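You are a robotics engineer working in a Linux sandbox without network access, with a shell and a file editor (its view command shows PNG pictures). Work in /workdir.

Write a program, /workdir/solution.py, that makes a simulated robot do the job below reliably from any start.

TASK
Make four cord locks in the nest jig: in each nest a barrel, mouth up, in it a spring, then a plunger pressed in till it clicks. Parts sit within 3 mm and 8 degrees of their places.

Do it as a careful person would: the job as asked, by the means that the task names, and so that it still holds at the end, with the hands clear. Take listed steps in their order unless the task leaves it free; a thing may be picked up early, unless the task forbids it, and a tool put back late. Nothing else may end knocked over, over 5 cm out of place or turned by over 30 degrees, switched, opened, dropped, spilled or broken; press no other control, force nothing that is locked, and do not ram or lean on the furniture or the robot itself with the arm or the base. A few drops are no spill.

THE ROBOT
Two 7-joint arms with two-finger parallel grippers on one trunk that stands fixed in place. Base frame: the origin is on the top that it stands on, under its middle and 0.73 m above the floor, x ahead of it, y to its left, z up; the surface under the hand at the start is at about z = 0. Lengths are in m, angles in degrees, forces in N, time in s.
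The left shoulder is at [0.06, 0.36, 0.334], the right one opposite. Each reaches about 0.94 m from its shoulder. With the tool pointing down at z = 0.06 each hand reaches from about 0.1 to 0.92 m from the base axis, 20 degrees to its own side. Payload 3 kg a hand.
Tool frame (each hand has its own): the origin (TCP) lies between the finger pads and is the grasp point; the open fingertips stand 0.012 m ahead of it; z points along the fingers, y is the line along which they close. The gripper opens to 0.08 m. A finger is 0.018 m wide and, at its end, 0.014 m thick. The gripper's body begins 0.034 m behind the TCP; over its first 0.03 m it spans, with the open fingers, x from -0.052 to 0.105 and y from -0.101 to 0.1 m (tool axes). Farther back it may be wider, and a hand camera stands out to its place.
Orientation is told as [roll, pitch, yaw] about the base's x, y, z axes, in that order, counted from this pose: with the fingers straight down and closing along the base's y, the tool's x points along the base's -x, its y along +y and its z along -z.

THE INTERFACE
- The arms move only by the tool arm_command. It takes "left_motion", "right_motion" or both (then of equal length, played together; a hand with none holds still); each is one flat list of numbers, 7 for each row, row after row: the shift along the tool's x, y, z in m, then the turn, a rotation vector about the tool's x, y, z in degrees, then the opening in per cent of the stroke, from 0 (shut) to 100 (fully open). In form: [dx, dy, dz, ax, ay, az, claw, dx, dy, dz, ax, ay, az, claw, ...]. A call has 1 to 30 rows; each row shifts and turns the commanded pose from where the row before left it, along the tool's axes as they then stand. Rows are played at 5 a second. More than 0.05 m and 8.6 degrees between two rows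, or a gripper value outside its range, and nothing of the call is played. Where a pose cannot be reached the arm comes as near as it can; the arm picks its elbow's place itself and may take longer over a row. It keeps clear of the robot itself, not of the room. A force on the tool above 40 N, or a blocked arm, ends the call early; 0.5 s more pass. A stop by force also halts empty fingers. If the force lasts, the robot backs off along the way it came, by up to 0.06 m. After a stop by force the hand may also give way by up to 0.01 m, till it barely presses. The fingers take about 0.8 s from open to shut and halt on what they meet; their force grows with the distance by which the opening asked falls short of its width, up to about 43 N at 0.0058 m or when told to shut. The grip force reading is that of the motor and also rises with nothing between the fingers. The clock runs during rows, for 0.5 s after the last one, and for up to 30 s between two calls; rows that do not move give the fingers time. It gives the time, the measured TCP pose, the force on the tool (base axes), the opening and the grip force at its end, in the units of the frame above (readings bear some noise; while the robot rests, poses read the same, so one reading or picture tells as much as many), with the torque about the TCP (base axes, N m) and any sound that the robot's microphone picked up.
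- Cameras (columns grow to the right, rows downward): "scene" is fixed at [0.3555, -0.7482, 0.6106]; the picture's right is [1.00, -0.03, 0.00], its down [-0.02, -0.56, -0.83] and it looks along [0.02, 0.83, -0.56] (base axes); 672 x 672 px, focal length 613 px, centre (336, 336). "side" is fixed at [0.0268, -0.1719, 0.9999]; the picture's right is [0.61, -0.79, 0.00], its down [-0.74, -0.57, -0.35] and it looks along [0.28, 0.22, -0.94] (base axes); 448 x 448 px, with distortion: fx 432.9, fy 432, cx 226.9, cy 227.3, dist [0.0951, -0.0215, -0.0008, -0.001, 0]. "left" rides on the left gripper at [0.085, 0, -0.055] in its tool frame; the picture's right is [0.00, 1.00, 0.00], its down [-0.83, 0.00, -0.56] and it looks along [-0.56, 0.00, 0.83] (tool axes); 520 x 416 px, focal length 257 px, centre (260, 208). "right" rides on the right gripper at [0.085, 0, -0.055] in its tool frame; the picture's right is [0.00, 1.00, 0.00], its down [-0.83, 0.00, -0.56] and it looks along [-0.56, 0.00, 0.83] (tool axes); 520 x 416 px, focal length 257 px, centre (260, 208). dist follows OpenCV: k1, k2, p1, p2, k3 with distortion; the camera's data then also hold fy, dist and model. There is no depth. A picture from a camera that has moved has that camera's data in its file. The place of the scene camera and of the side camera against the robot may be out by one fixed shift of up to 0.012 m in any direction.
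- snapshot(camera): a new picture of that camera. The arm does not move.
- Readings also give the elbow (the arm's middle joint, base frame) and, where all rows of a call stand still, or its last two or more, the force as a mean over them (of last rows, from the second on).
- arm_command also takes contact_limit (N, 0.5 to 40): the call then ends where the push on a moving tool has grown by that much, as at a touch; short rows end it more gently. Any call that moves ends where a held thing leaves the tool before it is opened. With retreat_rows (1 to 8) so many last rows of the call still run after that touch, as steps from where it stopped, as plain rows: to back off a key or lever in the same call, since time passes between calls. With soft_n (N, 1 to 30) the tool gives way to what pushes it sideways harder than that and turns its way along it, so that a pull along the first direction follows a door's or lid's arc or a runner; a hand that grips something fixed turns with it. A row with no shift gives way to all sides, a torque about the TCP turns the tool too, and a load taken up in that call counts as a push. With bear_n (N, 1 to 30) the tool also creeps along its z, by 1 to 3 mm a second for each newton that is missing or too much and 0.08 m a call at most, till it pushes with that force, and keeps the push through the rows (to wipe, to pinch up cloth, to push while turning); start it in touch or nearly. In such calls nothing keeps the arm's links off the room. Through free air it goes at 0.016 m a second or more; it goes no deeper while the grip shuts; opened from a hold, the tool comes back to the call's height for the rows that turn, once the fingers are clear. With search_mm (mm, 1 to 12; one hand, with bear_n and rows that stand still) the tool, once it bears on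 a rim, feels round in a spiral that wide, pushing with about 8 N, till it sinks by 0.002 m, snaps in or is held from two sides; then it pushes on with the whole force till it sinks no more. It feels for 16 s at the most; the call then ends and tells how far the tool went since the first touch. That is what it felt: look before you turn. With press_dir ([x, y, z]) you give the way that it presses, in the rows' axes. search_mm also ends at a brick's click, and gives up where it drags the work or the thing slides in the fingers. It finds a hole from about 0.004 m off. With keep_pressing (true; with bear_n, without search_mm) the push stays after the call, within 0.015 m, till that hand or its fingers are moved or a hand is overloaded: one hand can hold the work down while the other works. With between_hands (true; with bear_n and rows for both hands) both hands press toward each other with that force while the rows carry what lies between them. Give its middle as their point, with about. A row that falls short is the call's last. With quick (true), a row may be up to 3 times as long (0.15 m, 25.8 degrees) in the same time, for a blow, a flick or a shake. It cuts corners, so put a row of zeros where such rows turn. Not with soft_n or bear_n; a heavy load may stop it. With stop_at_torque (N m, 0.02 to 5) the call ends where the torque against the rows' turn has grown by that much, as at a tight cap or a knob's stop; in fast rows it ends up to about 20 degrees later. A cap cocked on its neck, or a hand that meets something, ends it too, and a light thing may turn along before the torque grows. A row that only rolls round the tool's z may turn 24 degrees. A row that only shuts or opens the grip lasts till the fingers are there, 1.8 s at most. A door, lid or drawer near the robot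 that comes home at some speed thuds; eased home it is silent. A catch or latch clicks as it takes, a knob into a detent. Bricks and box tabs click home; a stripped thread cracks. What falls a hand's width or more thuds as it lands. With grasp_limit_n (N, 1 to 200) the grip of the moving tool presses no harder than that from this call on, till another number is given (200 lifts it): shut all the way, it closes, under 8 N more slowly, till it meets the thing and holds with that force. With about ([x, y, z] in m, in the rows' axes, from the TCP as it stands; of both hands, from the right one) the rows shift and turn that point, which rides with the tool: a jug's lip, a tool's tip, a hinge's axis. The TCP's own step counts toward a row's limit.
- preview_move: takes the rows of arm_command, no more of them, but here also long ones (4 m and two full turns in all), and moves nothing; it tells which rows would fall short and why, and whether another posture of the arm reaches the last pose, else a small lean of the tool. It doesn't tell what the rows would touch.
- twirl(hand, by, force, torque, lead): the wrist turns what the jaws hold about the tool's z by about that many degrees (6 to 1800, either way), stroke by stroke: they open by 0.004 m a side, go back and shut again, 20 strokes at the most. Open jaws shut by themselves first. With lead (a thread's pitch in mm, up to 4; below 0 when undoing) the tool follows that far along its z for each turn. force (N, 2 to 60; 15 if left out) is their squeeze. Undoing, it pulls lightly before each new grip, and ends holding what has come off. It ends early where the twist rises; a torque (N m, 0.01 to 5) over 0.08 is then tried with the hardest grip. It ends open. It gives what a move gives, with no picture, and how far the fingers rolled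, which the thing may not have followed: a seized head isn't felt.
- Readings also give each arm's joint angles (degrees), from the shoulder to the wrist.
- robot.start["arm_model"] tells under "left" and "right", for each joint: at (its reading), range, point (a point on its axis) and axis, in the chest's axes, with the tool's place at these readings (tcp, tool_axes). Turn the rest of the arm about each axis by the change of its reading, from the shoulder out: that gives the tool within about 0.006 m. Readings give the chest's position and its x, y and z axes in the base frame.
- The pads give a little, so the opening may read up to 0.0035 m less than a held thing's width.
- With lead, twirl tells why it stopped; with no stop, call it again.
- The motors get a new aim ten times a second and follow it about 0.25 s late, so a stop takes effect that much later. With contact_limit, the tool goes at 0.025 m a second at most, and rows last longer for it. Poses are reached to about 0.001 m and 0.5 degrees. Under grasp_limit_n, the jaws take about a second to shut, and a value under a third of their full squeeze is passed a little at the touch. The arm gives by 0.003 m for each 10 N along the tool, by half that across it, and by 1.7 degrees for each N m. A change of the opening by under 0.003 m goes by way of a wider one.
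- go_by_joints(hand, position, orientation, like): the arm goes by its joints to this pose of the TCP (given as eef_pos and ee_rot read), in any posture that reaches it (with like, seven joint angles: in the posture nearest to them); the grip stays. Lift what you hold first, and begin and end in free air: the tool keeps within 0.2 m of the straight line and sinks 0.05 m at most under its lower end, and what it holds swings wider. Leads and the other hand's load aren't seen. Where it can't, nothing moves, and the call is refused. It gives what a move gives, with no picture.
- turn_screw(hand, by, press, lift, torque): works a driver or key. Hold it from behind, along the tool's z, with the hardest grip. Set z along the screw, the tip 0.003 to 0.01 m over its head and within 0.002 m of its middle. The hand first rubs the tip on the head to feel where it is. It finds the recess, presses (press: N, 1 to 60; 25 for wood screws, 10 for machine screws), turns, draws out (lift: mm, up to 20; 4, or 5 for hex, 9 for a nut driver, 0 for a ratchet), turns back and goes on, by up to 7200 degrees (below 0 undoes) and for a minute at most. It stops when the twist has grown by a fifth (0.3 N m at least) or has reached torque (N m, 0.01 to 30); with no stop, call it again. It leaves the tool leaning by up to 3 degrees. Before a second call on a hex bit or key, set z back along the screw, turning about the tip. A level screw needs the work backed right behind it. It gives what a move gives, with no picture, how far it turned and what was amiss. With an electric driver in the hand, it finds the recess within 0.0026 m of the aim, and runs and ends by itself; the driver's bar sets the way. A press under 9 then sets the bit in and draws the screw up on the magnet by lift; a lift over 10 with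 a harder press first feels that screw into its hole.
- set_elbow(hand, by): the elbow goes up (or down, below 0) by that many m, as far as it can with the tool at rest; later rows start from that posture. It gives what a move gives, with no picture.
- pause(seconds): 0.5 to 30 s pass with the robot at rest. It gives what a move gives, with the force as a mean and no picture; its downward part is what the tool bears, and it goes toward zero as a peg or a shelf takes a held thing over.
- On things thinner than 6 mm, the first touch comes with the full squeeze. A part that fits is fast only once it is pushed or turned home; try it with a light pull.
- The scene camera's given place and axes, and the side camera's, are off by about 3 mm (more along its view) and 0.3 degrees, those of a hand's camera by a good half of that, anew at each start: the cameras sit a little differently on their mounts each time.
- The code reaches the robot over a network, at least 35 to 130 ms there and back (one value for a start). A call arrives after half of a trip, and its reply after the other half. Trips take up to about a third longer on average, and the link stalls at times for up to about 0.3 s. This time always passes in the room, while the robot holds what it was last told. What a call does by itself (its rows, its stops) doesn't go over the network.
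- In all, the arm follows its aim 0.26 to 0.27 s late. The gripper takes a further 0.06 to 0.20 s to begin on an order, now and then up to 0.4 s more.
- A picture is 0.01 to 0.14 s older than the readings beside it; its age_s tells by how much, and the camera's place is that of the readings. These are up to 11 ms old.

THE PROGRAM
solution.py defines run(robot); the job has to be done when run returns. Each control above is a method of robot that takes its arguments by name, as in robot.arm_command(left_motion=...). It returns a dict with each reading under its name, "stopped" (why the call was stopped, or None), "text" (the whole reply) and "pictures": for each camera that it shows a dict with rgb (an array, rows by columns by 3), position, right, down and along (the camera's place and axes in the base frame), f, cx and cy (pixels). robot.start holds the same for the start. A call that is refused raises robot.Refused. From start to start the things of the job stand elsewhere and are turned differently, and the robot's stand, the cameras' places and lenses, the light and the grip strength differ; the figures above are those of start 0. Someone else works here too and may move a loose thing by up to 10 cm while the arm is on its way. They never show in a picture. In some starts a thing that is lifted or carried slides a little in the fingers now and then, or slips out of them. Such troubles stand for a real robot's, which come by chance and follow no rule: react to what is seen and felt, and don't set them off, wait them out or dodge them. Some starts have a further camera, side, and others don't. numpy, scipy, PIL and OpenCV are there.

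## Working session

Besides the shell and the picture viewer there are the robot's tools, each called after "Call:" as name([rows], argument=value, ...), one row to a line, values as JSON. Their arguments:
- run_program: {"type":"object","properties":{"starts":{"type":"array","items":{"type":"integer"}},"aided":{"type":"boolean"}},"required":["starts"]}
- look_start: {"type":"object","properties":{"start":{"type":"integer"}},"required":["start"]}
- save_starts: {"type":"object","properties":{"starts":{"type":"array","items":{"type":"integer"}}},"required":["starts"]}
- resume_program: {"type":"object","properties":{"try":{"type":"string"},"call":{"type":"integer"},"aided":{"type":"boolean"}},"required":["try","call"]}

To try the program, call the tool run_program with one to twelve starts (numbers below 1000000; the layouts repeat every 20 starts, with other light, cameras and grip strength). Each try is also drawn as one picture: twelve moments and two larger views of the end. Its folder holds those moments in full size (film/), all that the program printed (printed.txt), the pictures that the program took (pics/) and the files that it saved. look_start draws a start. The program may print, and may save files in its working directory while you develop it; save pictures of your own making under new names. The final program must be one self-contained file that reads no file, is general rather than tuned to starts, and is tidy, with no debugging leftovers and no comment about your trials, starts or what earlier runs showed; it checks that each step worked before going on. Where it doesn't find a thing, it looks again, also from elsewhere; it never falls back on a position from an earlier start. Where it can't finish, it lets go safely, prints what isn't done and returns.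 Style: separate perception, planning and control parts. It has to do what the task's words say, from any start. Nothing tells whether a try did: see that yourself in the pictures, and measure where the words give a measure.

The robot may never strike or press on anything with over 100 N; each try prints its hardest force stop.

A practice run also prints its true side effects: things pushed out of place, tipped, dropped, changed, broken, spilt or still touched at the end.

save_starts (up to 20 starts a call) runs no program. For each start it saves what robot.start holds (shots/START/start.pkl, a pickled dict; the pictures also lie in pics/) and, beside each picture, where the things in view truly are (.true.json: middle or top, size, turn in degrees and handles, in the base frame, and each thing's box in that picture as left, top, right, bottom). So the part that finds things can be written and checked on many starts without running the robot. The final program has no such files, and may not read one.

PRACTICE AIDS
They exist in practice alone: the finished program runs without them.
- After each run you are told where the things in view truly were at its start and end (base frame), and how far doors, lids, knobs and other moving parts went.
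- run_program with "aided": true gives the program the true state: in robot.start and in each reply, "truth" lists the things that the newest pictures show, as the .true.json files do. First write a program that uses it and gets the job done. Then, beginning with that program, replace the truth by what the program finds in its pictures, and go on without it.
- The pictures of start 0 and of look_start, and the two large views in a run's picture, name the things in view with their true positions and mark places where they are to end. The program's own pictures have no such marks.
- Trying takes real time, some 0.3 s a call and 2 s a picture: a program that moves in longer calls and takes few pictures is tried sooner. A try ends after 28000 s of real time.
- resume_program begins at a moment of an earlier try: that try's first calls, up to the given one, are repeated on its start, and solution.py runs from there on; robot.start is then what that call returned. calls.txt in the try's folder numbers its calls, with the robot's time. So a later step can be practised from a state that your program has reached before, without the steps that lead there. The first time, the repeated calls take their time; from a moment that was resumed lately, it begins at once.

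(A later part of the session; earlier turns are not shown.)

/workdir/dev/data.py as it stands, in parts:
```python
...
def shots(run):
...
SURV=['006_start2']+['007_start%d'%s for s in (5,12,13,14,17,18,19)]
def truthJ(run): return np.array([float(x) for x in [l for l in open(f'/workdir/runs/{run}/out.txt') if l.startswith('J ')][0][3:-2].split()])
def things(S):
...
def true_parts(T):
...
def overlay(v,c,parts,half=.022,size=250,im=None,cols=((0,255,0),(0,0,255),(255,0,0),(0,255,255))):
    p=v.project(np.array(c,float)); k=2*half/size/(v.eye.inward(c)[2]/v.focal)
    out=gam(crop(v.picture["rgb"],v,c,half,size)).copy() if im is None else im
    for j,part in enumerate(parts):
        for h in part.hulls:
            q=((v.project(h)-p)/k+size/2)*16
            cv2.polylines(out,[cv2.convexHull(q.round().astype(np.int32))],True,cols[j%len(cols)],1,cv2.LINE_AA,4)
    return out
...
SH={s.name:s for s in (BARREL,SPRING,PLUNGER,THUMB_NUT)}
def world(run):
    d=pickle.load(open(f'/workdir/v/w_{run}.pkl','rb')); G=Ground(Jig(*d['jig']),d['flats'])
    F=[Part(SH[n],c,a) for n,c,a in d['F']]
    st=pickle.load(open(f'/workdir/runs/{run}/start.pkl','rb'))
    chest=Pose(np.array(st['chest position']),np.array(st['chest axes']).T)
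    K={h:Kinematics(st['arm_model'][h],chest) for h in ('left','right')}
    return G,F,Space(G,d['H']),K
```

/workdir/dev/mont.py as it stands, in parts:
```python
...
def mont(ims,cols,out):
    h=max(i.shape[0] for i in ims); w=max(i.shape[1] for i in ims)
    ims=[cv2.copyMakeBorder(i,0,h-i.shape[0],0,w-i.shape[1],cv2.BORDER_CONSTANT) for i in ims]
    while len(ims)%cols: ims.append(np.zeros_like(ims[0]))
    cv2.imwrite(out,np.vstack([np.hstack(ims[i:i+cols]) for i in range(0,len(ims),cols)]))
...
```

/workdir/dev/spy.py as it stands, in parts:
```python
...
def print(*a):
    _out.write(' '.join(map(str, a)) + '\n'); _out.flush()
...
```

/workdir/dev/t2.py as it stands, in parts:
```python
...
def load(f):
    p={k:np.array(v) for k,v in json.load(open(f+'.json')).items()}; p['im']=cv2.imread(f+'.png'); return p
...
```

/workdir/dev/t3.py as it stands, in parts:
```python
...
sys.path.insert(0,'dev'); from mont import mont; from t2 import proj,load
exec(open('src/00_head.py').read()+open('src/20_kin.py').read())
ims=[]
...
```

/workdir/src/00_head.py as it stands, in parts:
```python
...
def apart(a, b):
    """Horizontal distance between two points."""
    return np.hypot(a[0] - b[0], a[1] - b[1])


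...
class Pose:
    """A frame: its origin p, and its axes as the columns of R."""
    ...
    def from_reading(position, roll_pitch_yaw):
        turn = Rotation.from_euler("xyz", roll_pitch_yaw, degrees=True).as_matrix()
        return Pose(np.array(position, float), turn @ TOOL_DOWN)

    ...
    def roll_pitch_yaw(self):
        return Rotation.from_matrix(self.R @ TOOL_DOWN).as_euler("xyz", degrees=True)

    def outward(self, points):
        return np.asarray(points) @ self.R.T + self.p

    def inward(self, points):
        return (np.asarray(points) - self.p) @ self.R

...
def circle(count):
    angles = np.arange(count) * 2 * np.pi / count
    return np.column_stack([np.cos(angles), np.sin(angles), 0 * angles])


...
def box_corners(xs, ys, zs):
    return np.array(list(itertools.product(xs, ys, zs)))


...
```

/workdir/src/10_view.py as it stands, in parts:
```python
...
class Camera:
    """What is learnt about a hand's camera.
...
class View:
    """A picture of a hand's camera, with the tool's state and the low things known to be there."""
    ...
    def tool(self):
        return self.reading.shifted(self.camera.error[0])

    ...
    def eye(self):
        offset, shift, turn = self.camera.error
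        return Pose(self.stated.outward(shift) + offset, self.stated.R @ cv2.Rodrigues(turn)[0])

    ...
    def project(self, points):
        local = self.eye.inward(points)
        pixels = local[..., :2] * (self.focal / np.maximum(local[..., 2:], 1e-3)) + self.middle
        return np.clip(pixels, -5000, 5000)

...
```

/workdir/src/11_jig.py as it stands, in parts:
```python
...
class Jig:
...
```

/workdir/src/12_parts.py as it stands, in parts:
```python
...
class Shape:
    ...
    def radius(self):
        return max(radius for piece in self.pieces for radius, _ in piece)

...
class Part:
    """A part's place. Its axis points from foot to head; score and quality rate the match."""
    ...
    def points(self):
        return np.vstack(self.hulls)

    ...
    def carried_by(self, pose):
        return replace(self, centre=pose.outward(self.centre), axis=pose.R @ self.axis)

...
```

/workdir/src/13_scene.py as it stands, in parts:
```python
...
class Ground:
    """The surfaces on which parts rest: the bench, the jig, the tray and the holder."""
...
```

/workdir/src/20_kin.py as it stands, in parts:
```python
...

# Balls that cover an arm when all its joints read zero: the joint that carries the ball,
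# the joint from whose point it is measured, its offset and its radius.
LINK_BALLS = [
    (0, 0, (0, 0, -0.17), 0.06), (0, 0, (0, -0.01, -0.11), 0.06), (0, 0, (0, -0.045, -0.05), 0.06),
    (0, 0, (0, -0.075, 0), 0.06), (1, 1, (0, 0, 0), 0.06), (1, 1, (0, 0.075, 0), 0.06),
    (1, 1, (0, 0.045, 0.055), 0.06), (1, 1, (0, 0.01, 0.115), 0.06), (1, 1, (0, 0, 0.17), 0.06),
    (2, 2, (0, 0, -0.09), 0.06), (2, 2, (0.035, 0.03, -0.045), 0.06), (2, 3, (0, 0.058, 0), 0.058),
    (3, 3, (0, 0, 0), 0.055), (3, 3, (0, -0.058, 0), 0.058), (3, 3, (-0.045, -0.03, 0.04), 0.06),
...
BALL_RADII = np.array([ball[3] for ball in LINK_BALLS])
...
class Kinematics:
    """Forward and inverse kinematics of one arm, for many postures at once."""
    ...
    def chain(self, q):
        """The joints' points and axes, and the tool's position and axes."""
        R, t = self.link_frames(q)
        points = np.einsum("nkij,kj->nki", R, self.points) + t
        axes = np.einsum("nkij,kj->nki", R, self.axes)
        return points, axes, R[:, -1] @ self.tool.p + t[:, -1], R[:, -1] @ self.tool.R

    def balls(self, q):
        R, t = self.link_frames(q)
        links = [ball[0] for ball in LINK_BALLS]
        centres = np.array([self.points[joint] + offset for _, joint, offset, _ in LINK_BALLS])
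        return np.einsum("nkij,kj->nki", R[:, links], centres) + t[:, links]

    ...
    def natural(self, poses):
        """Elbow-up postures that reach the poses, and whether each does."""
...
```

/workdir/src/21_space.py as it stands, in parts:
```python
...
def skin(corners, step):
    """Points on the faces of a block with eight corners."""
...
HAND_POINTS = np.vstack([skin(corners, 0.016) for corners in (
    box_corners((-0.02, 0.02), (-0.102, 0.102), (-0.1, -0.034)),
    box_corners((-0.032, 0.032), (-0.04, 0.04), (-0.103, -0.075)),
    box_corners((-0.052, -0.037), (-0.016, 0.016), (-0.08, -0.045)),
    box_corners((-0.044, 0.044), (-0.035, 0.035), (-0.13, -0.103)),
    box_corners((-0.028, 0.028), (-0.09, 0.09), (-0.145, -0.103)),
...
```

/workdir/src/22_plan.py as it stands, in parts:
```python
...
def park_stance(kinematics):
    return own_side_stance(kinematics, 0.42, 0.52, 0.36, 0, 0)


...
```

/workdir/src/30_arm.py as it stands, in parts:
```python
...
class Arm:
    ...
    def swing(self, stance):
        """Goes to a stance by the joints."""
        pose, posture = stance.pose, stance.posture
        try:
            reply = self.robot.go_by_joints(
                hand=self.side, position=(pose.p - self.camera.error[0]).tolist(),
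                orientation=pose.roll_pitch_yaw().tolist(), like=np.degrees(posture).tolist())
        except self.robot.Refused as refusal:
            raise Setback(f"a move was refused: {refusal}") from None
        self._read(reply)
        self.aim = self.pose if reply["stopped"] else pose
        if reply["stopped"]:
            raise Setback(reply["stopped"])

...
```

```bash
cd /workdir/dev && cat > t24.py <<'E'
from data import *
import re,ast
rows=[]
for r in sorted(glob.glob('/workdir/runs/012_*')):
    st=pickle.load(open(r+'/start.pkl','rb'))
    chest=Pose(np.array(st['chest position']),np.array(st['chest axes']).T)
    K={h:Kinematics(st['arm_model'][h],chest) for h in ('left','right')}
    seen=set()
    for l in open(r+'/out.txt'):
        if 'REFUSED' in l:
            d=ast.literal_eval(l[l.index('{'):]); P=Pose.from_reading(d['position'],d['orientation']); h='left'; ok=0
        elif re.search(r' [lr] J ',l):
            h='left' if ' l J ' in l else 'right'
            a=re.findall(r'\[[^\]]*\]',l[l.index('->'):]); P=Pose.from_reading(np.array(ast.literal_eval(a[0]))/1000,ast.literal_eval(a[1])); ok=1
        else: continue
        key=(tuple(P.p.round(2)),tuple(P.roll_pitch_yaw().round(-1)))
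        if key in seen: continue
        seen.add(key)
        o=K['right' if h=='left' else 'left']; base=o.points[0]
        if apart(P.p,base)>0.3: continue
        q=K[h].natural([P])[0]
        pts=P.outward(HAND_POINTS); dh=np.hypot(*(pts-base)[:,:2].T).min()
        body=P.outward(skin(box_corners((-0.02, 0.02), (-0.102, 0.102), (-0.1, -0.034)),.01)); db=np.hypot(*(body-base)[:,:2].T).min()
        B=K[h].balls(q)[0]; OB=o.balls(park_stance(o).posture[None])[0]
        g=(np.linalg.norm(B[:,None]-OB,axis=2)-BALL_RADII[:,None]-BALL_RADII); i,j=np.unravel_index(g.argmin(),g.shape)
        jp=K[h].chain(q)[0][0]
        rows.append((apart(P.p,base),ok,r[-3:],h[0],P.p.round(3),P.roll_pitch_yaw().round(),round(dh,3),round(db,3),round(g.min(),3),i,j,round(apart(jp[5],base),3),round(apart(jp[6],base),3)))
for r in sorted(rows,key=lambda r:r[0])[:60]: print(round(r[0],3),*r[1:])
print(K['right'].points, K['left'].points)
E
python t24.py
```

```text
0.144 1 108 r [0.114 0.227 0.092] [  0. -24. 120.] 0.113 0.138 0.032 21 3 0.261 0.184
0.153 0 107 l [ 0.151 -0.237  0.092] [   0.  -20. -140.] 0.117 0.141 0.05 25 5 0.249 0.186
0.17 0 111 l [ 0.18  -0.24   0.092] [ 0. 20.  0.] 0.114 0.114 0.056 24 5 0.242 0.196
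0.177 0 118 l [ 0.228 -0.304  0.092] [  0.  20. -20.] 0.115 0.132 0.063 23 5 0.227 0.205
0.183 0 118 l [ 0.225 -0.281  0.092] [ 0. 20. 40.] 0.104 0.17 0.072 23 5 0.249 0.216
0.185 0 103 l [ 0.233 -0.294  0.13 ] [-0. 20. 20.] 0.107 0.178 0.072 23 5 0.249 0.219
0.186 0 103 l [ 0.234 -0.294  0.092] [-0. 20. 20.] 0.107 0.179 0.075 23 5 0.248 0.22
0.187 1 108 r [0.151 0.196 0.092] [  0. -20. 140.] 0.15 0.168 0.031 21 3 0.281 0.22
0.188 1 108 r [0.136 0.188 0.092] [  0.  20. -60.] 0.109 0.18 0.081 26 3 0.341 0.222
0.195 0 100 l [ 0.198 -0.223  0.092] [   0.  -15. -165.] 0.153 0.158 0.072 24 5 0.264 0.217
0.197 1 107 l [ 0.156 -0.188  0.092] [ 0. 15. 15.] 0.132 0.132 0.059 25 5 0.276 0.215
0.2 0 105 l [ 0.195 -0.212  0.092] [  0. -15. 180.] 0.133 0.133 0.07 24 5 0.265 0.219
0.204 0 100 l [ 0.219 -0.232  0.092] [  0.  20. -20.] 0.122 0.122 0.079 23 5 0.257 0.224
0.204 1 117 l [ 0.153 -0.178  0.092] [ 0. 15. 15.] 0.135 0.135 0.065 25 5 0.284 0.222
0.204 0 102 l [ 0.221 -0.234  0.17 ] [   0.    0. -140.] 0.152 0.184 0.036 27 5 0.252 0.204
0.206 1 107 l [ 0.176 -0.189  0.093] [ 0. 20.  0.] 0.128 0.128 0.081 24 5 0.276 0.227
0.207 1 111 l [ 0.2   -0.208  0.092] [-0. 15. 15.] 0.132 0.165 0.082 24 5 0.277 0.229
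0.207 1 111 l [ 0.198 -0.206  0.17 ] [   0.    0. -140.] 0.154 0.185 0.031 27 5 0.267 0.207
0.208 1 100 l [ 0.192 -0.2    0.092] [  0.  20. 100.] 0.14 0.14 0.081 25 5 0.326 0.232
0.208 0 111 l [ 0.216 -0.222  0.092] [  0.  20. -40.] 0.107 0.107 0.066 24 5 0.245 0.216
0.213 1 105 l [ 0.188 -0.19   0.092] [  0.  20. 100.] 0.148 0.148 0.088 25 5 0.334 0.238
0.213 1 117 l [ 0.173 -0.178  0.092] [ 0. 20.  0.] 0.132 0.132 0.085 25 5 0.283 0.233
0.215 1 100 l [ 0.218 -0.215  0.093] [ 0. 20. 20.] 0.139 0.192 0.104 24 5 0.287 0.247
0.215 1 100 l [ 0.219 -0.215  0.092] [ 0. 20. 20.] 0.139 0.192 0.104 24 5 0.287 0.247
0.217 1 100 l [ 0.215 -0.209  0.092] [ 0. 20. 40.] 0.138 0.209 0.107 24 5 0.292 0.251
0.218 1 106 l [ 0.174 -0.175  0.13 ] [-0.  0.  0.] 0.126 0.126 0.035 25 5 0.288 0.218
0.218 1 107 l [ 0.164 -0.168  0.092] [-0. 20. 60.] 0.14 0.211 0.111 27 5 0.307 0.252
0.218 1 106 l [ 0.174 -0.174  0.093] [0. 0. 0.] 0.126 0.126 0.03 25 5 0.288 0.218
0.219 1 105 l [ 0.214 -0.205  0.092] [ 0. 20. 20.] 0.144 0.191 0.107 24 5 0.291 0.25
0.22 1 106 l [ 0.175 -0.173  0.092] [  0.   0. -60.] 0.124 0.124 0.03 25 5 0.289 0.219
0.22 1 106 l [ 0.177 -0.174  0.092] [-0.  0.  0.] 0.129 0.129 0.032 25 5 0.29 0.22
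0.222 1 100 l [ 0.145 -0.155  0.092] [  -0.    0. -105.] 0.169 0.2 0.032 25 5 0.3 0.222
0.222 1 111 l [ 0.221 -0.207  0.092] [ 0. 20.  0.] 0.162 0.162 0.103 24 5 0.286 0.248
0.222 1 100 l [ 0.144 -0.154  0.092] [  0.   0. -60.] 0.137 0.137 0.032 25 5 0.301 0.222
0.223 1 108 l [ 0.145 -0.154  0.092] [  0.  -0. -75.] 0.156 0.161 0.033 25 5 0.301 0.223
0.223 1 108 l [ 0.143 -0.153  0.092] [  0.  -0. -60.] 0.139 0.139 0.034 25 5 0.302 0.224
0.224 1 108 l [ 0.145 -0.153  0.092] [   0.   -0. -120.] 0.17 0.202 0.034 25 5 0.303 0.224
0.224 1 108 l [ 0.144 -0.153  0.13 ] [  0.   0. -90.] 0.17 0.187 0.039 25 5 0.302 0.224
0.224 1 100 l [ 0.145 -0.153  0.13 ] [  0.   0. -90.] 0.17 0.186 0.039 25 5 0.302 0.224
0.224 1 100 l [ 0.146 -0.153  0.092] [   0.    0. -120.] 0.171 0.202 0.034 25 5 0.302 0.224
0.226 1 117 l [ 0.162 -0.158  0.092] [ 0. 20. 60.] 0.147 0.218 0.117 27 5 0.314 0.26
0.226 1 111 r [0.235 0.216 0.092] [ -0.  -0. 165.] 0.173 0.187 0.033 21 3 0.273 0.227
0.227 1 103 r [0.283 0.321 0.092] [  0.  15. -90.] 0.125 0.125 0.045 21 3 0.278 0.232
0.227 1 111 l [ 0.22  -0.199  0.092] [ 0. 20. 20.] 0.152 0.198 0.114 24 5 0.298 0.258
0.227 1 103 r [0.279 0.3   0.092] [  -0.   20. -100.] 0.125 0.125 0.048 21 3 0.28 0.233
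0.227 1 111 r [0.237 0.217 0.13 ] [  0.   0. 150.] 0.173 0.204 0.028 21 3 0.272 0.227
0.228 1 111 r [0.236 0.216 0.13 ] [ -0.   0. 120.] 0.173 0.193 0.029 21 3 0.273 0.227
0.228 1 111 r [0.236 0.215 0.092] [  0.   0. 120.] 0.173 0.193 0.034 21 3 0.273 0.228
0.228 1 111 r [0.238 0.216 0.092] [   0.   -0. -180.] 0.159 0.163 0.033 21 3 0.274 0.228
0.235 1 107 l [ 0.273 -0.26   0.092] [  0.   0. -40.] 0.136 0.136 0.069 25 5 0.259 0.235
0.236 1 103 r [0.106 0.128 0.092] [  0. -24. 180.] 0.136 0.136 0.06 21 3 0.306 0.247
0.236 1 107 l [ 0.275 -0.262  0.092] [ -0.   0. -90.] 0.137 0.137 0.072 25 5 0.26 0.236
0.237 1 107 l [ 0.274 -0.259  0.092] [  -0.   -0. -100.] 0.148 0.148 0.072 25 5 0.261 0.237
0.238 1 102 r [0.176 0.152 0.092] [  0.   0. -80.] 0.134 0.205 0.048 25 3 0.318 0.238
0.239 1 102 r [0.176 0.151 0.092] [ -0.  -0. -90.] 0.145 0.189 0.049 25 3 0.315 0.239
0.241 1 103 r [0.126 0.128 0.092] [ 0. 20. -0.] 0.143 0.143 0.067 21 3 0.311 0.253
0.25 1 103 r [0.306 0.315 0.092] [  0.  20. -20.] 0.171 0.239 0.059 21 3 0.294 0.284
0.252 1 102 r [0.2   0.151 0.092] [ 0. 20.  0.] 0.171 0.171 0.055 21 3 0.316 0.273
0.259 1 103 r [0.107 0.106 0.092] [  0.  20. -80.] 0.181 0.252 0.152 27 3 0.412 0.293
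0.266 1 111 l [ 0.23  -0.156  0.092] [  0.   0. 180.] 0.181 0.181 0.08 25 5 0.321 0.266
[[ 0.0601 -0.3601  0.334 ]
 [ 0.0601 -0.3601  0.334 ]
 [ 0.0601 -0.3601  0.65  ]
 [ 0.1427 -0.36    0.6501]
 [ 0.0602 -0.3601  1.0341]
 [ 0.0602 -0.3601  1.0341]
 [-0.0278 -0.3602  1.1411]] [[ 0.0599  0.3599  0.334 ]
 [ 0.0599  0.3599  0.334 ]
 [ 0.0599  0.3599  0.65  ]
 [ 0.1424  0.36    0.65  ]
 [ 0.0599  0.3599  1.034 ]
 [ 0.0599  0.3599  1.034 ]
 [-0.0281  0.3598  1.141 ]]
```

```bash
cd /workdir/dev && cat > t25.py <<'E'
from data import *
ims=[]
for s in (0,3):
    st=pickle.load(open(f'/workdir/shots/{s}/start.pkl','rb'))
    chest=Pose(np.array(st['chest position']),np.array(st['chest axes']).T)
    for cam in ('scene','side'):
        if cam not in st['pictures']: continue
        pic=st['pictures'][cam]; v=View(pic,Camera(),None,0); k=700/pic['rgb'].shape[0]
        im=cv2.resize(pic['rgb'][...,::-1].copy(),None,fx=k,fy=k)
        for h in ('left','right'):
            K=Kinematics(st['arm_model'][h],chest); B=K.balls(np.radians([st[h+'_joint angles']]))[0]
            for i,(b,r) in enumerate(zip(B,BALL_RADII)):
                d=v.eye.inward(b)[2]
                if d>0.1: cv2.circle(im,tuple((v.project(b)*k).astype(int).tolist()),int(k*r*v.focal/d),(0,0,255) if i in (18,19,20,21) else (0,255,0),1)
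        ims.append(im)
mont(ims[:2],2,'/workdir/v/a.png')
E
python t25.py
```

```text
(no output)
```

View /workdir/v/a.png

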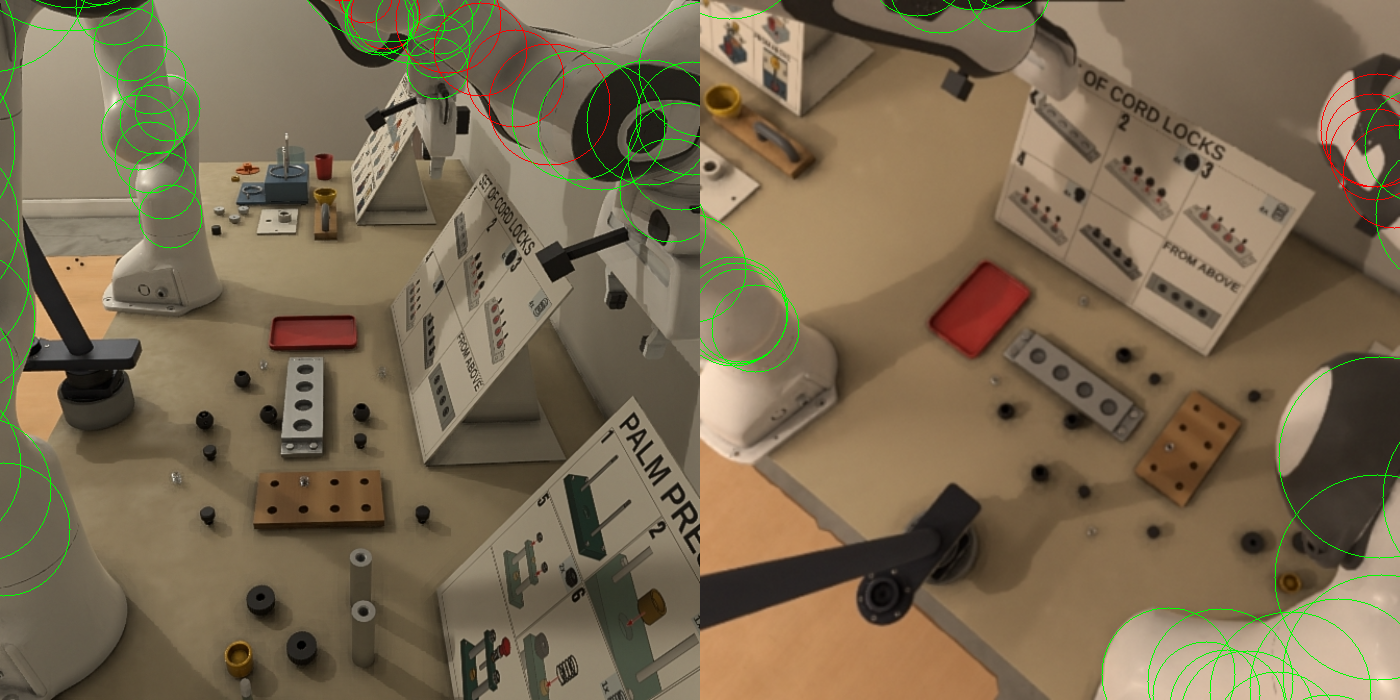

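```bash
cd /workdir && ls runs/012_start103 runs/012_start103/film | head -40; python - <<'E'
import cv2,glob,sys
sys.path.insert(0,'/workdir/dev'); from mont import mont
f=sorted(glob.glob('/workdir/runs/012_start106/film/*'))
ims=[cv2.resize(cv2.imread(x),(450,450)) for x in f[2:11]]
mont(ims,3,'/workdir/v/a.png')
E
```

```text
runs/012_start103:
calls.txt
film
film.png
out.txt
pics
printed.txt
shots.pkl
solution.py
start.pkl

runs/012_start103/film:
00_0s.png
01_27s.png
02_69s.png
03_102s.png
04_130s.png
05_164s.png
06_236s.png
07_292s.png
08_361s.png
09_453s.png
10_625s.png
11_724s.png
```

View /workdir/v/a.png

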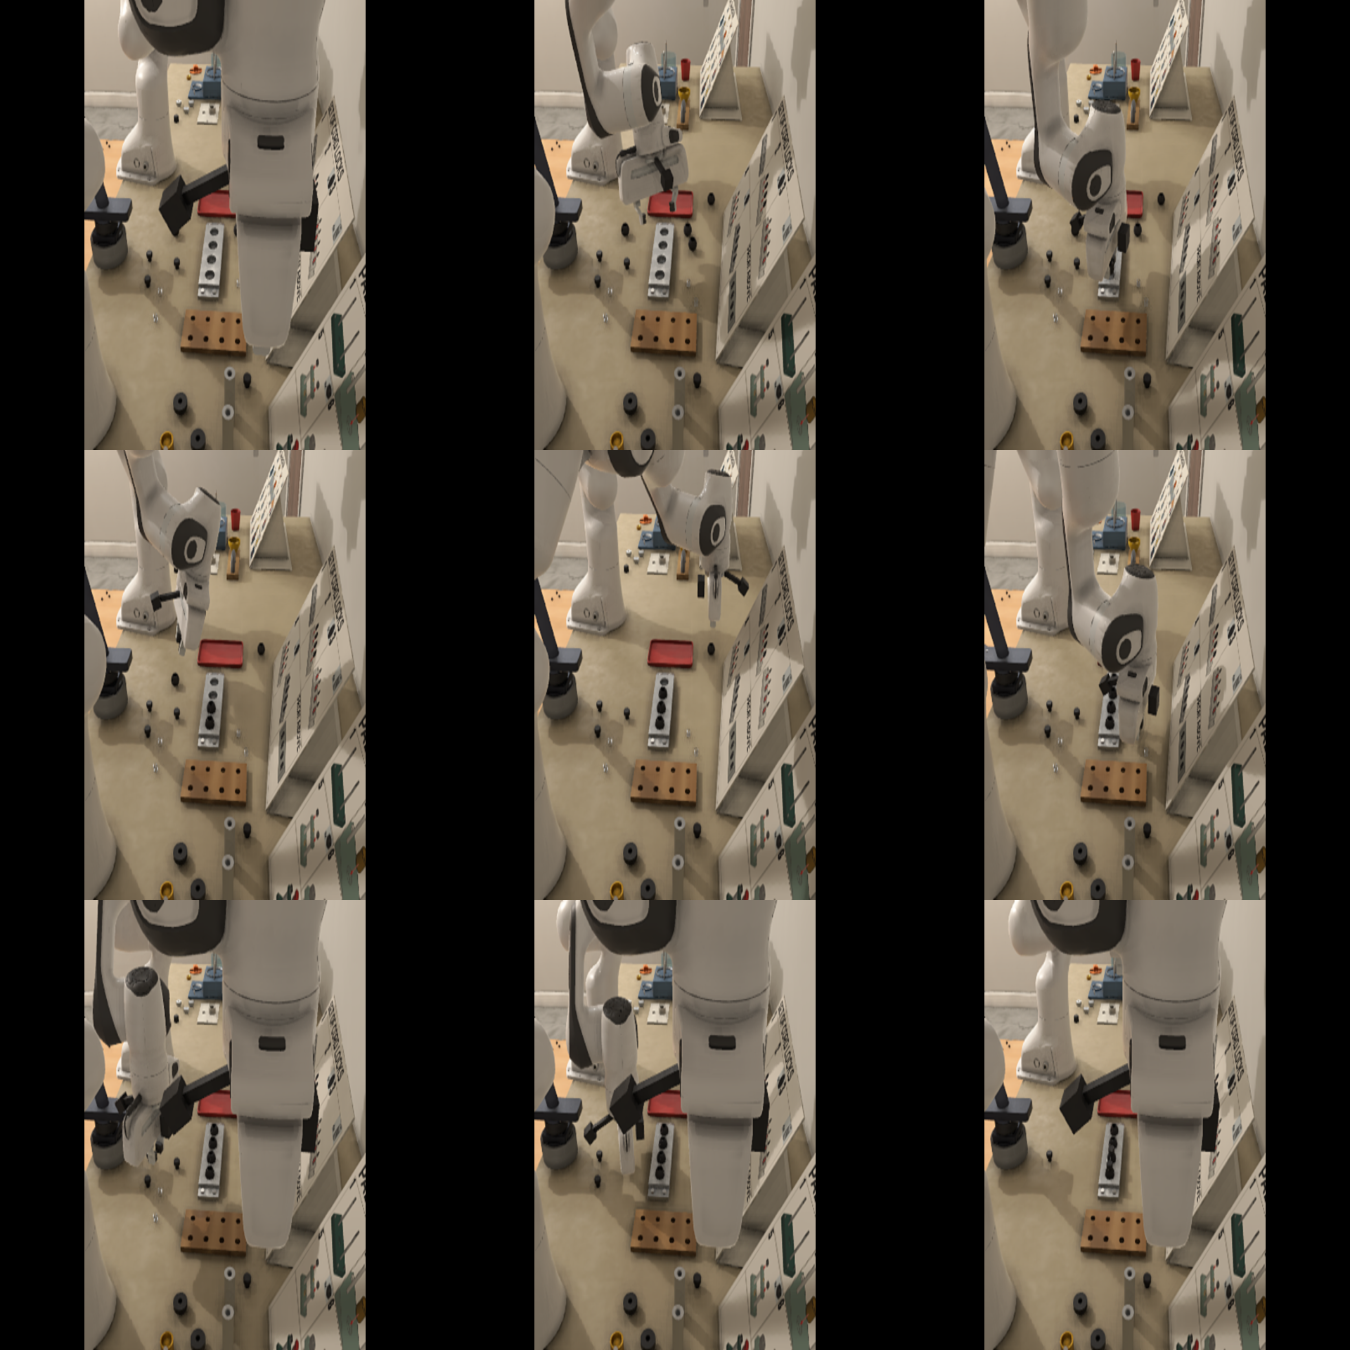

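```bash
cd /workdir && python - <<'E'
import re
p='src/20_kin.py'; s=open(p).read()
s=s.replace("""# Balls that cover an arm when all its joints read zero: the joint that carries the ball,
# the joint from whose point it is measured, its offset and its radius.""","""# Balls that cover the right arm when all its joints read zero: the joint that carries the ball,
# the joint from whose point it is measured, its offset and its radius. The left arm mirrors it.""")
s=s.replace("""        centres = np.array([self.points[joint] + offset for _, joint, offset, _ in LINK_BALLS])
""","""        mirror = np.array([1, -np.sign(self.points[0, 1]), 1])
        centres = np.array([self.points[joint] + mirror * offset for _, joint, offset, _ in LINK_BALLS])
""")
open(p,'w').write(s)
E
cd dev; sed -i 's/key=lambda r:r\[0\])\[:60\]/key=lambda r:r[8])[:26]/; $d' t24.py; python t24.py
```

```text
0.17 0 111 l [ 0.18  -0.24   0.092] [ 0. 20.  0.] 0.114 0.114 -0.017 21 5 0.242 0.196
0.177 0 118 l [ 0.228 -0.304  0.092] [  0.  20. -20.] 0.115 0.132 -0.013 21 5 0.227 0.205
0.208 0 111 l [ 0.216 -0.222  0.092] [  0.  20. -40.] 0.107 0.107 -0.012 21 5 0.245 0.216
0.183 0 118 l [ 0.225 -0.281  0.092] [ 0. 20. 40.] 0.104 0.17 -0.008 21 5 0.249 0.216
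0.186 0 103 l [ 0.234 -0.294  0.092] [-0. 20. 20.] 0.107 0.179 -0.004 21 5 0.248 0.22
0.276 1 117 l [ 0.331 -0.416  0.13 ] [  17.    0. -157.] 0.2 0.209 -0.003 20 5 0.234 0.26
0.204 0 100 l [ 0.219 -0.232  0.092] [  0.  20. -20.] 0.122 0.122 -0.001 21 5 0.257 0.224
0.185 0 103 l [ 0.233 -0.294  0.13 ] [-0. 20. 20.] 0.107 0.178 -0.001 21 5 0.249 0.219
0.153 0 107 l [ 0.151 -0.237  0.092] [   0.  -20. -140.] 0.117 0.141 0.002 21 5 0.249 0.186
0.267 1 117 l [ 0.323 -0.407  0.092] [  0.  20. 120.] 0.15 0.157 0.005 19 5 0.23 0.247
0.281 1 117 l [ 0.334 -0.422  0.092] [ -0. -15. -75.] 0.17 0.17 0.005 19 5 0.24 0.27
0.195 0 100 l [ 0.198 -0.223  0.092] [   0.  -15. -165.] 0.153 0.158 0.008 21 5 0.264 0.217
0.2 0 105 l [ 0.195 -0.212  0.092] [  0. -15. 180.] 0.133 0.133 0.009 21 5 0.265 0.219
0.235 1 107 l [ 0.273 -0.26   0.092] [  0.   0. -40.] 0.136 0.136 0.01 21 5 0.259 0.235
0.236 1 107 l [ 0.275 -0.262  0.092] [ -0.   0. -90.] 0.137 0.137 0.01 21 5 0.26 0.236
0.237 1 107 l [ 0.274 -0.259  0.092] [  -0.   -0. -100.] 0.148 0.148 0.011 21 5 0.261 0.237
0.273 1 117 l [ 0.33  -0.401  0.092] [  0. -20. -80.] 0.16 0.16 0.013 19 5 0.246 0.264
0.204 0 102 l [ 0.221 -0.234  0.17 ] [   0.    0. -140.] 0.152 0.184 0.018 21 5 0.252 0.204
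0.206 1 107 l [ 0.176 -0.189  0.093] [ 0. 20.  0.] 0.128 0.128 0.019 21 5 0.276 0.227
0.207 1 111 l [ 0.2   -0.208  0.092] [-0. 15. 15.] 0.132 0.165 0.02 21 5 0.277 0.229
0.222 1 111 l [ 0.221 -0.207  0.092] [ 0. 20.  0.] 0.162 0.162 0.025 21 5 0.286 0.248
0.215 1 100 l [ 0.218 -0.215  0.093] [ 0. 20. 20.] 0.139 0.192 0.026 21 5 0.287 0.247
0.215 1 100 l [ 0.219 -0.215  0.092] [ 0. 20. 20.] 0.139 0.192 0.026 21 5 0.287 0.247
0.213 1 117 l [ 0.173 -0.178  0.092] [ 0. 20.  0.] 0.132 0.132 0.026 21 5 0.283 0.233
0.227 1 111 r [0.237 0.217 0.13 ] [  0.   0. 150.] 0.173 0.204 0.028 21 5 0.272 0.227
0.228 1 111 r [0.236 0.216 0.13 ] [ -0.   0. 120.] 0.173 0.193 0.029 21 5 0.273 0.227
```

```bash
cd /workdir && grep -n "mirror" src/20_kin.py && grep -v "^   \." runs/012_start106/out.txt | cut -c1-220 | sed -n 14,48p; grep -A22 -m1 "^plan" runs/012_start106/out.txt | cut -c1-200
```

```text
8:# the joint from whose point it is measured, its offset and its radius. The left arm mirrors it.
62:        mirror = np.array([1, -np.sign(self.points[0, 1]), 1])
63:        centres = np.array([self.points[joint] + mirror * offset for _, joint, offset, _ in LINK_BALLS])
found spring [ 0.1765 -0.1739  0.007 ] 0 0.52
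found spring [ 0.384  -0.0709  0.007 ] 0 0.67
identify barrel [0.3927 0.0395 0.0115] 0 2.05 free 0 1.0 [1.   0.73 0.62 0.64 0.62 0.62 0.58 0.62 0.65 0.63 0.43]
plan right barrel [0.3927 0.0395 0.0115] [0. 0. 1.] 0 0.0 [  0.   0. -15.] [ 0.3048 -0.0669  0.008 ] 2.3
hover [ 0.     -0.3125  0.    ] 2.09
HELD barrel [-2e-05, -0.0, 0.0079] [0.0, -0.0035, -1.0]
put False [0.0385 0.4961 1.5008] 
RELEASE
LOCKS [1, 0, 0, 0]
identify barrel [0.3761 0.0873 0.0115] 0 2.0 free 3 1.0 [1.   0.74 0.63 0.63 0.66 0.65 0.61 0.6  0.64 0.68 0.45]
plan right barrel [0.3761 0.0873 0.0115] [0. 0. 1.] 0 0.0 [ 0.  0. 75.] [ 0.3048 -0.0219  0.008 ] 2.0
hover [0.5208 0.2083 0.    ] 2.04
HELD barrel [-0.00032, -0.0, 0.0081] [0.0017, -0.0035, -1.0]
put False [-0.6958 -0.4898  0.0008] 
RELEASE
LOCKS [1, 1, 0, 0]
identify barrel [0.1811 0.0761 0.0115] 0 2.31 free 0 1.0 [1.   0.69 0.59 0.59 0.59 0.6  0.59 0.59 0.59 0.6  0.47]
plan right barrel [0.1811 0.0761 0.0115] [0. 0. 1.] 0 0.0 [   0.    0. -105.] [0.3048 0.0231 0.008 ] 2.4
hover [ 0.1042 -0.2083  0.    ] 2.0
HELD barrel [7e-05, -0.0, 0.0084] [-0.0017, -0.0017, -1.0]
put False [-0.0578 -0.0276 -0.0992] 
RELEASE
LOCKS [1, 1, 1, 0]
identify barrel [0.4511 0.2116 0.0115] 0 1.95 free 0 1.0 [1.   0.69 0.62 0.6  0.64 0.64 0.66 0.61 0.61 0.63 0.6 ]
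plan right barrel [0.4511 0.2116 0.0115] [0. 0. 1.] 0 0.0 [ 0.  0. 75.] [0.3048 0.0681 0.008 ] 2.1
hover [ 0.4167 -0.1042  0.    ] 1.91
HELD barrel [-0.00039, -0.0, 0.0076] [0.0017, -0.0017, -1.0]
put False [-0.5743  0.5774  0.7008] 
RELEASE
LOCKS [1, 1, 1, 1]
identify spring [ 0.3841 -0.0713  0.007 ] 0 0.67 free 3 1.01 [1.   0.6  0.41 0.33 0.65]
plan right spring [ 0.3841 -0.0713  0.007 ] [0. 0. 1.] 0 0.0 [  0.   0. -30.] [ 0.3048 -0.0669  0.0105] 2.3
hover [0.1042 0.2083 0.    ] 0.64
HELD spring [-0.0003, -0.0, 0.0119] [-0.0035, -0.0017, -1.0]
put False [ 0.3798 -0.549   0.2008] 
plan right barrel [0.3927 0.0395 0.0115] [0. 0. 1.] 0 0.0 [  0.   0. -15.] [ 0.3048 -0.0669  0.008 ] 2.3
   . 66 t100 r 1 x [0. 0. 0.]  -> [391.4, 40.5, 91.7] [-0.2, 0.0, -39.9] F [-0.3, -0.5, -0.6] w 32.8 
   . 67 t102 r J [-2  0  2  0 -1  0  1]  -> [392.7, 39.7, 92.4] [-0.2, 0.0, -30.0] F [-1.1, 1.0, -0.2] w 32.8 
   . 68 shot 28 right
hover [ 0.     -0.3125  0.    ] 2.09
   . 69 t105 r 8 x [-0.1 -0.1 71.5] {'contact_limit': 5} -> [393.4, 39.8, 21.5] [-0.2, 0.0, -30.1] F [0.1, -0.2, 0.4] w 32.8 
   . 70 t106 r 1 x [ 0.1 -0.4  1.5]  -> [393.3, 39.8, 19.4] [-0.2, 0.0, -30.1] F [0.9, 0.2, -0.2] w 32.8 
   . 71 t107 r 1 x [0. 0. 0.] {'grasp_limit_n': 20} -> [393.3, 39.8, 19.4] [-0.2, 0.0, -30.1] F [0.1, -1.2, 0.1] w 25.3 
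HELD barrel [-2e-05, -0.0, 0.0079] [0.0, -0.0035, -1.0]
   . 72 shot 29 right
   . 73 t110 r 7 x [  0.    0.5 -73. ]  -> [392.5, 40.4, 93.0] [-0.2, 0.0, -30.1] F [1.0, 1.2, -0.7] w 25.3 
   . 74 shot 30 right
   . 75 t111 r J [-5  0  5  0 -1  0  1]  -> [305.1, -67.2, 91.9] [-0.1, 0.2, -15.1] F [-0.6, 0.4, -0.3] w 25.3 
   . 76 shot 31 right
   . 77 t113 r 5 x [ 0.  -0.  51.6]  -> [305.0, -66.3, 39.4] [0.0, 0.1, -15.0] F [0.0, 0.0, -0.3] w 25.3 
   . 78 shot 32 right
   . 79 t114 r 1 x [0.  0.  9.3] {'contact_limit': 3} -> [305.2, -66.4, 31.6] [0.0, 0.1, -15.1] F [0.1, 0.8, -0.5] w 25.3 
put False [0.0385 0.4961 1.5008] 
RELEASE
   . 80 t115 r 1 x [0. 0. 0.]  -> [305.2, -66.3, 31.5] [0.0, 0.1, -15.1] F [-0.1, 0.0, -0.7] w 33.5 
   . 81 t116 r 5 x [ -0.    0.  -60.9]  -> [305.5, -66.7, 92.3] [0.0, 0.1, -15.0] F [0.2, -0.2, -1.2] w 33.5 
   . 82 shot 33 right
LOCKS [1, 0, 0, 0]
```

```bash
cd /workdir/dev && cat >> data.py <<'E'
import ast,re
def episodes(run):
    """parse a job run: returns shots, views, list of dict(shape, held, shots, jig, ground, locks)"""
    S=shots(run); V=[None]*len(S); eps=[]; cur=None; cams={h:Camera() for h in ('left','right')}; G=None; locks=[0]*4
    for l in open(f'/workdir/runs/{run}/out.txt'):
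        if l.startswith('JIG'):
            j,c,f=ast.literal_eval(l[4:]); cams={h:Camera(np.array(e),np.array(b),g) for h,(e,b,g) in zip(('right','left'),c)}
            G=Ground(Jig(*j[:3]),{k:np.array(v) for k,v in f.items()})
        elif m:=re.match(r'   \. \d+ shot (\d+)',l):
            k=int(m[1])
            if k>=len(S): break
            s=S[k]; V[k]=View(s['pic'],cams[s['side']],s['tool'],s['width'],G.hulls if G else ()); s['G']=G; s['locks']=list(locks)
            if cur is not None:
                if cur['released']: cur['after']=k; cur=None
                else: cur['shots'].append(k)
        elif l.startswith('HELD'):
            n=l.split()[1]; a=re.findall(r'\[[^\]]*\]',l)
            cur=dict(held=Part(SH[n],np.array(ast.literal_eval(a[0])),np.array(ast.literal_eval(a[1]))),shots=[],released=False,G=G,after=None); eps.append(cur)
        elif l.startswith('RELEASE') and cur: cur['released']=True
        elif l.startswith('SETBACK'): cur=None
        elif l.startswith('LOCKS'): locks=ast.literal_eval(l[6:])
    return S,V,eps
R12=[r.split('/')[-1] for r in sorted(glob.glob('/workdir/runs/012_*'))]
E
cat > t26.py <<'E'
from data import *
for run in R12:
    S,V,eps=episodes(run)
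    for e in eps:
        rel=[]
        for k in e['shots']:
            c=e['held'].carried_by(V[k].tool).centre
            T=[(np.linalg.norm(p-c),p,t) for s,p,t in true_parts(S[k]['truth'] or []) if s is e['held'].shape]
            d,p,t=min(T,key=lambda x:x[0]) if T else (9,0,0)
            rel.append((V[k].tool.inward(p)-e['held'].centre)*1000 if d<.03 else np.full(3,np.nan))
        rel=np.array(rel)
        if not np.abs(rel-rel[0]).max()<1.3 or np.abs(rel[0]).max()>1.6: print(run[-3:],e['held'].shape.name,e['shots'],rel.round(1).tolist(),[round(S[k]['width']*1000,1) for k in e['shots']])
    print(run,len(eps))
print(t)
E
python t26.py
```

```text
100 barrel [45] [[nan, nan, nan]] [0.1]
012_start100 11
012_start102 7
012_start103 7
105 barrel [45, 46, 47, 48] [[-0.8, 0.1, -0.5], [-0.6, 0.3, -0.8], [-0.5, -0.3, 2.4], [0.2, 0.1, 2.2]] [25.5, 25.5, 24.1, 24.1]
012_start105 7
012_start106 12
107 barrel [37, 38, 39, 40] [[2.5, -0.4, -0.5], [2.3, -0.9, -0.4], [1.6, -0.8, -0.8], [1.1, -0.5, -0.7]] [25.0, 25.0, 25.0, 25.0]
107 barrel [45] [[nan, nan, nan]] [0.2]
107 barrel [76, 77, 78, 79] [[1.8, -0.9, -0.5], [2.2, -1.1, -0.5], [1.6, -0.7, -0.2], [1.1, -0.9, -0.2]] [25.0, 25.0, 25.0, 25.0]
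107 spring [100, 101, 102, 103] [[-0.6, 0.0, -0.8], [-0.9, 0.0, 0.2], [-1.6, -0.4, -0.7], [-2.1, -0.6, -0.7]] [9.3, 9.3, 9.3, 9.3]
107 plunger [124, 125, 126, 127] [[-2.2, -0.5, -0.5], [-2.3, -0.2, 0.3], [-1.5, -0.8, 0.2], [-2.6, -0.3, 0.3]] [16.1, 16.1, 16.1, 16.1]
107 plunger [132, 133, 134, 135] [[-1.9, -0.3, -0.5], [-1.8, -0.2, -0.3], [-2.0, -0.6, -0.4], [-1.9, -0.2, -0.2]] [16.4, 16.4, 16.4, 16.4]
012_start107 12
012_start108 12
111 spring [77, 78, 79, 80] [[-0.9, 0.4, 6.5], [-1.0, 0.3, 6.9], [-0.9, 0.6, -6.9], [-0.7, 0.7, -6.6]] [8.9, 8.9, 8.9, 8.9]
111 spring [85, 86, 87, 88] [[0.8, 0.2, -0.6], [0.8, 0.3, 0.7], [0.4, 0.2, 0.6], [0.3, -0.0, 0.3]] [9.4, 9.3, 9.3, 9.3]
012_start111 12
012_start117 10
012_start118 6
{'name': 'short steel spring', 'centre': [0.305, -0.073, 0.038], 'size': [0.01, 0.01, 0.007], 'yaw': -132.0, 'tilt': 0, 'foot_top_z': [0.034, 0.041]}
```

```bash
cd /workdir/dev && cat > t27.py <<'E'
from data import *
ims=[]
for run,idx in (('012_start105',[2]),('012_start106',[5,9]),('012_start111',[5])):
    S,V,eps=episodes(run)
    for i in idx:
        e=eps[i]; print(e['shots'],e['after'])
        for k in e['shots']:
            p=e['held'].carried_by(V[k].tool)
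            ims.append(overlay(V[k],p.centre,[p] if k==e['shots'][1] else [],half=.028,size=270))
        ims.append(overlay(V[e['after']],np.r_[p.centre[:2],.025],[],half=.028,size=270))
mont(ims,5,'/workdir/v/a.png')
E
python t27.py
```

```text
[45, 46, 47, 48] 49
[69, 70, 71, 72] 73
[101, 102, 103, 104] 105
[69, 70, 71, 72] 73
```

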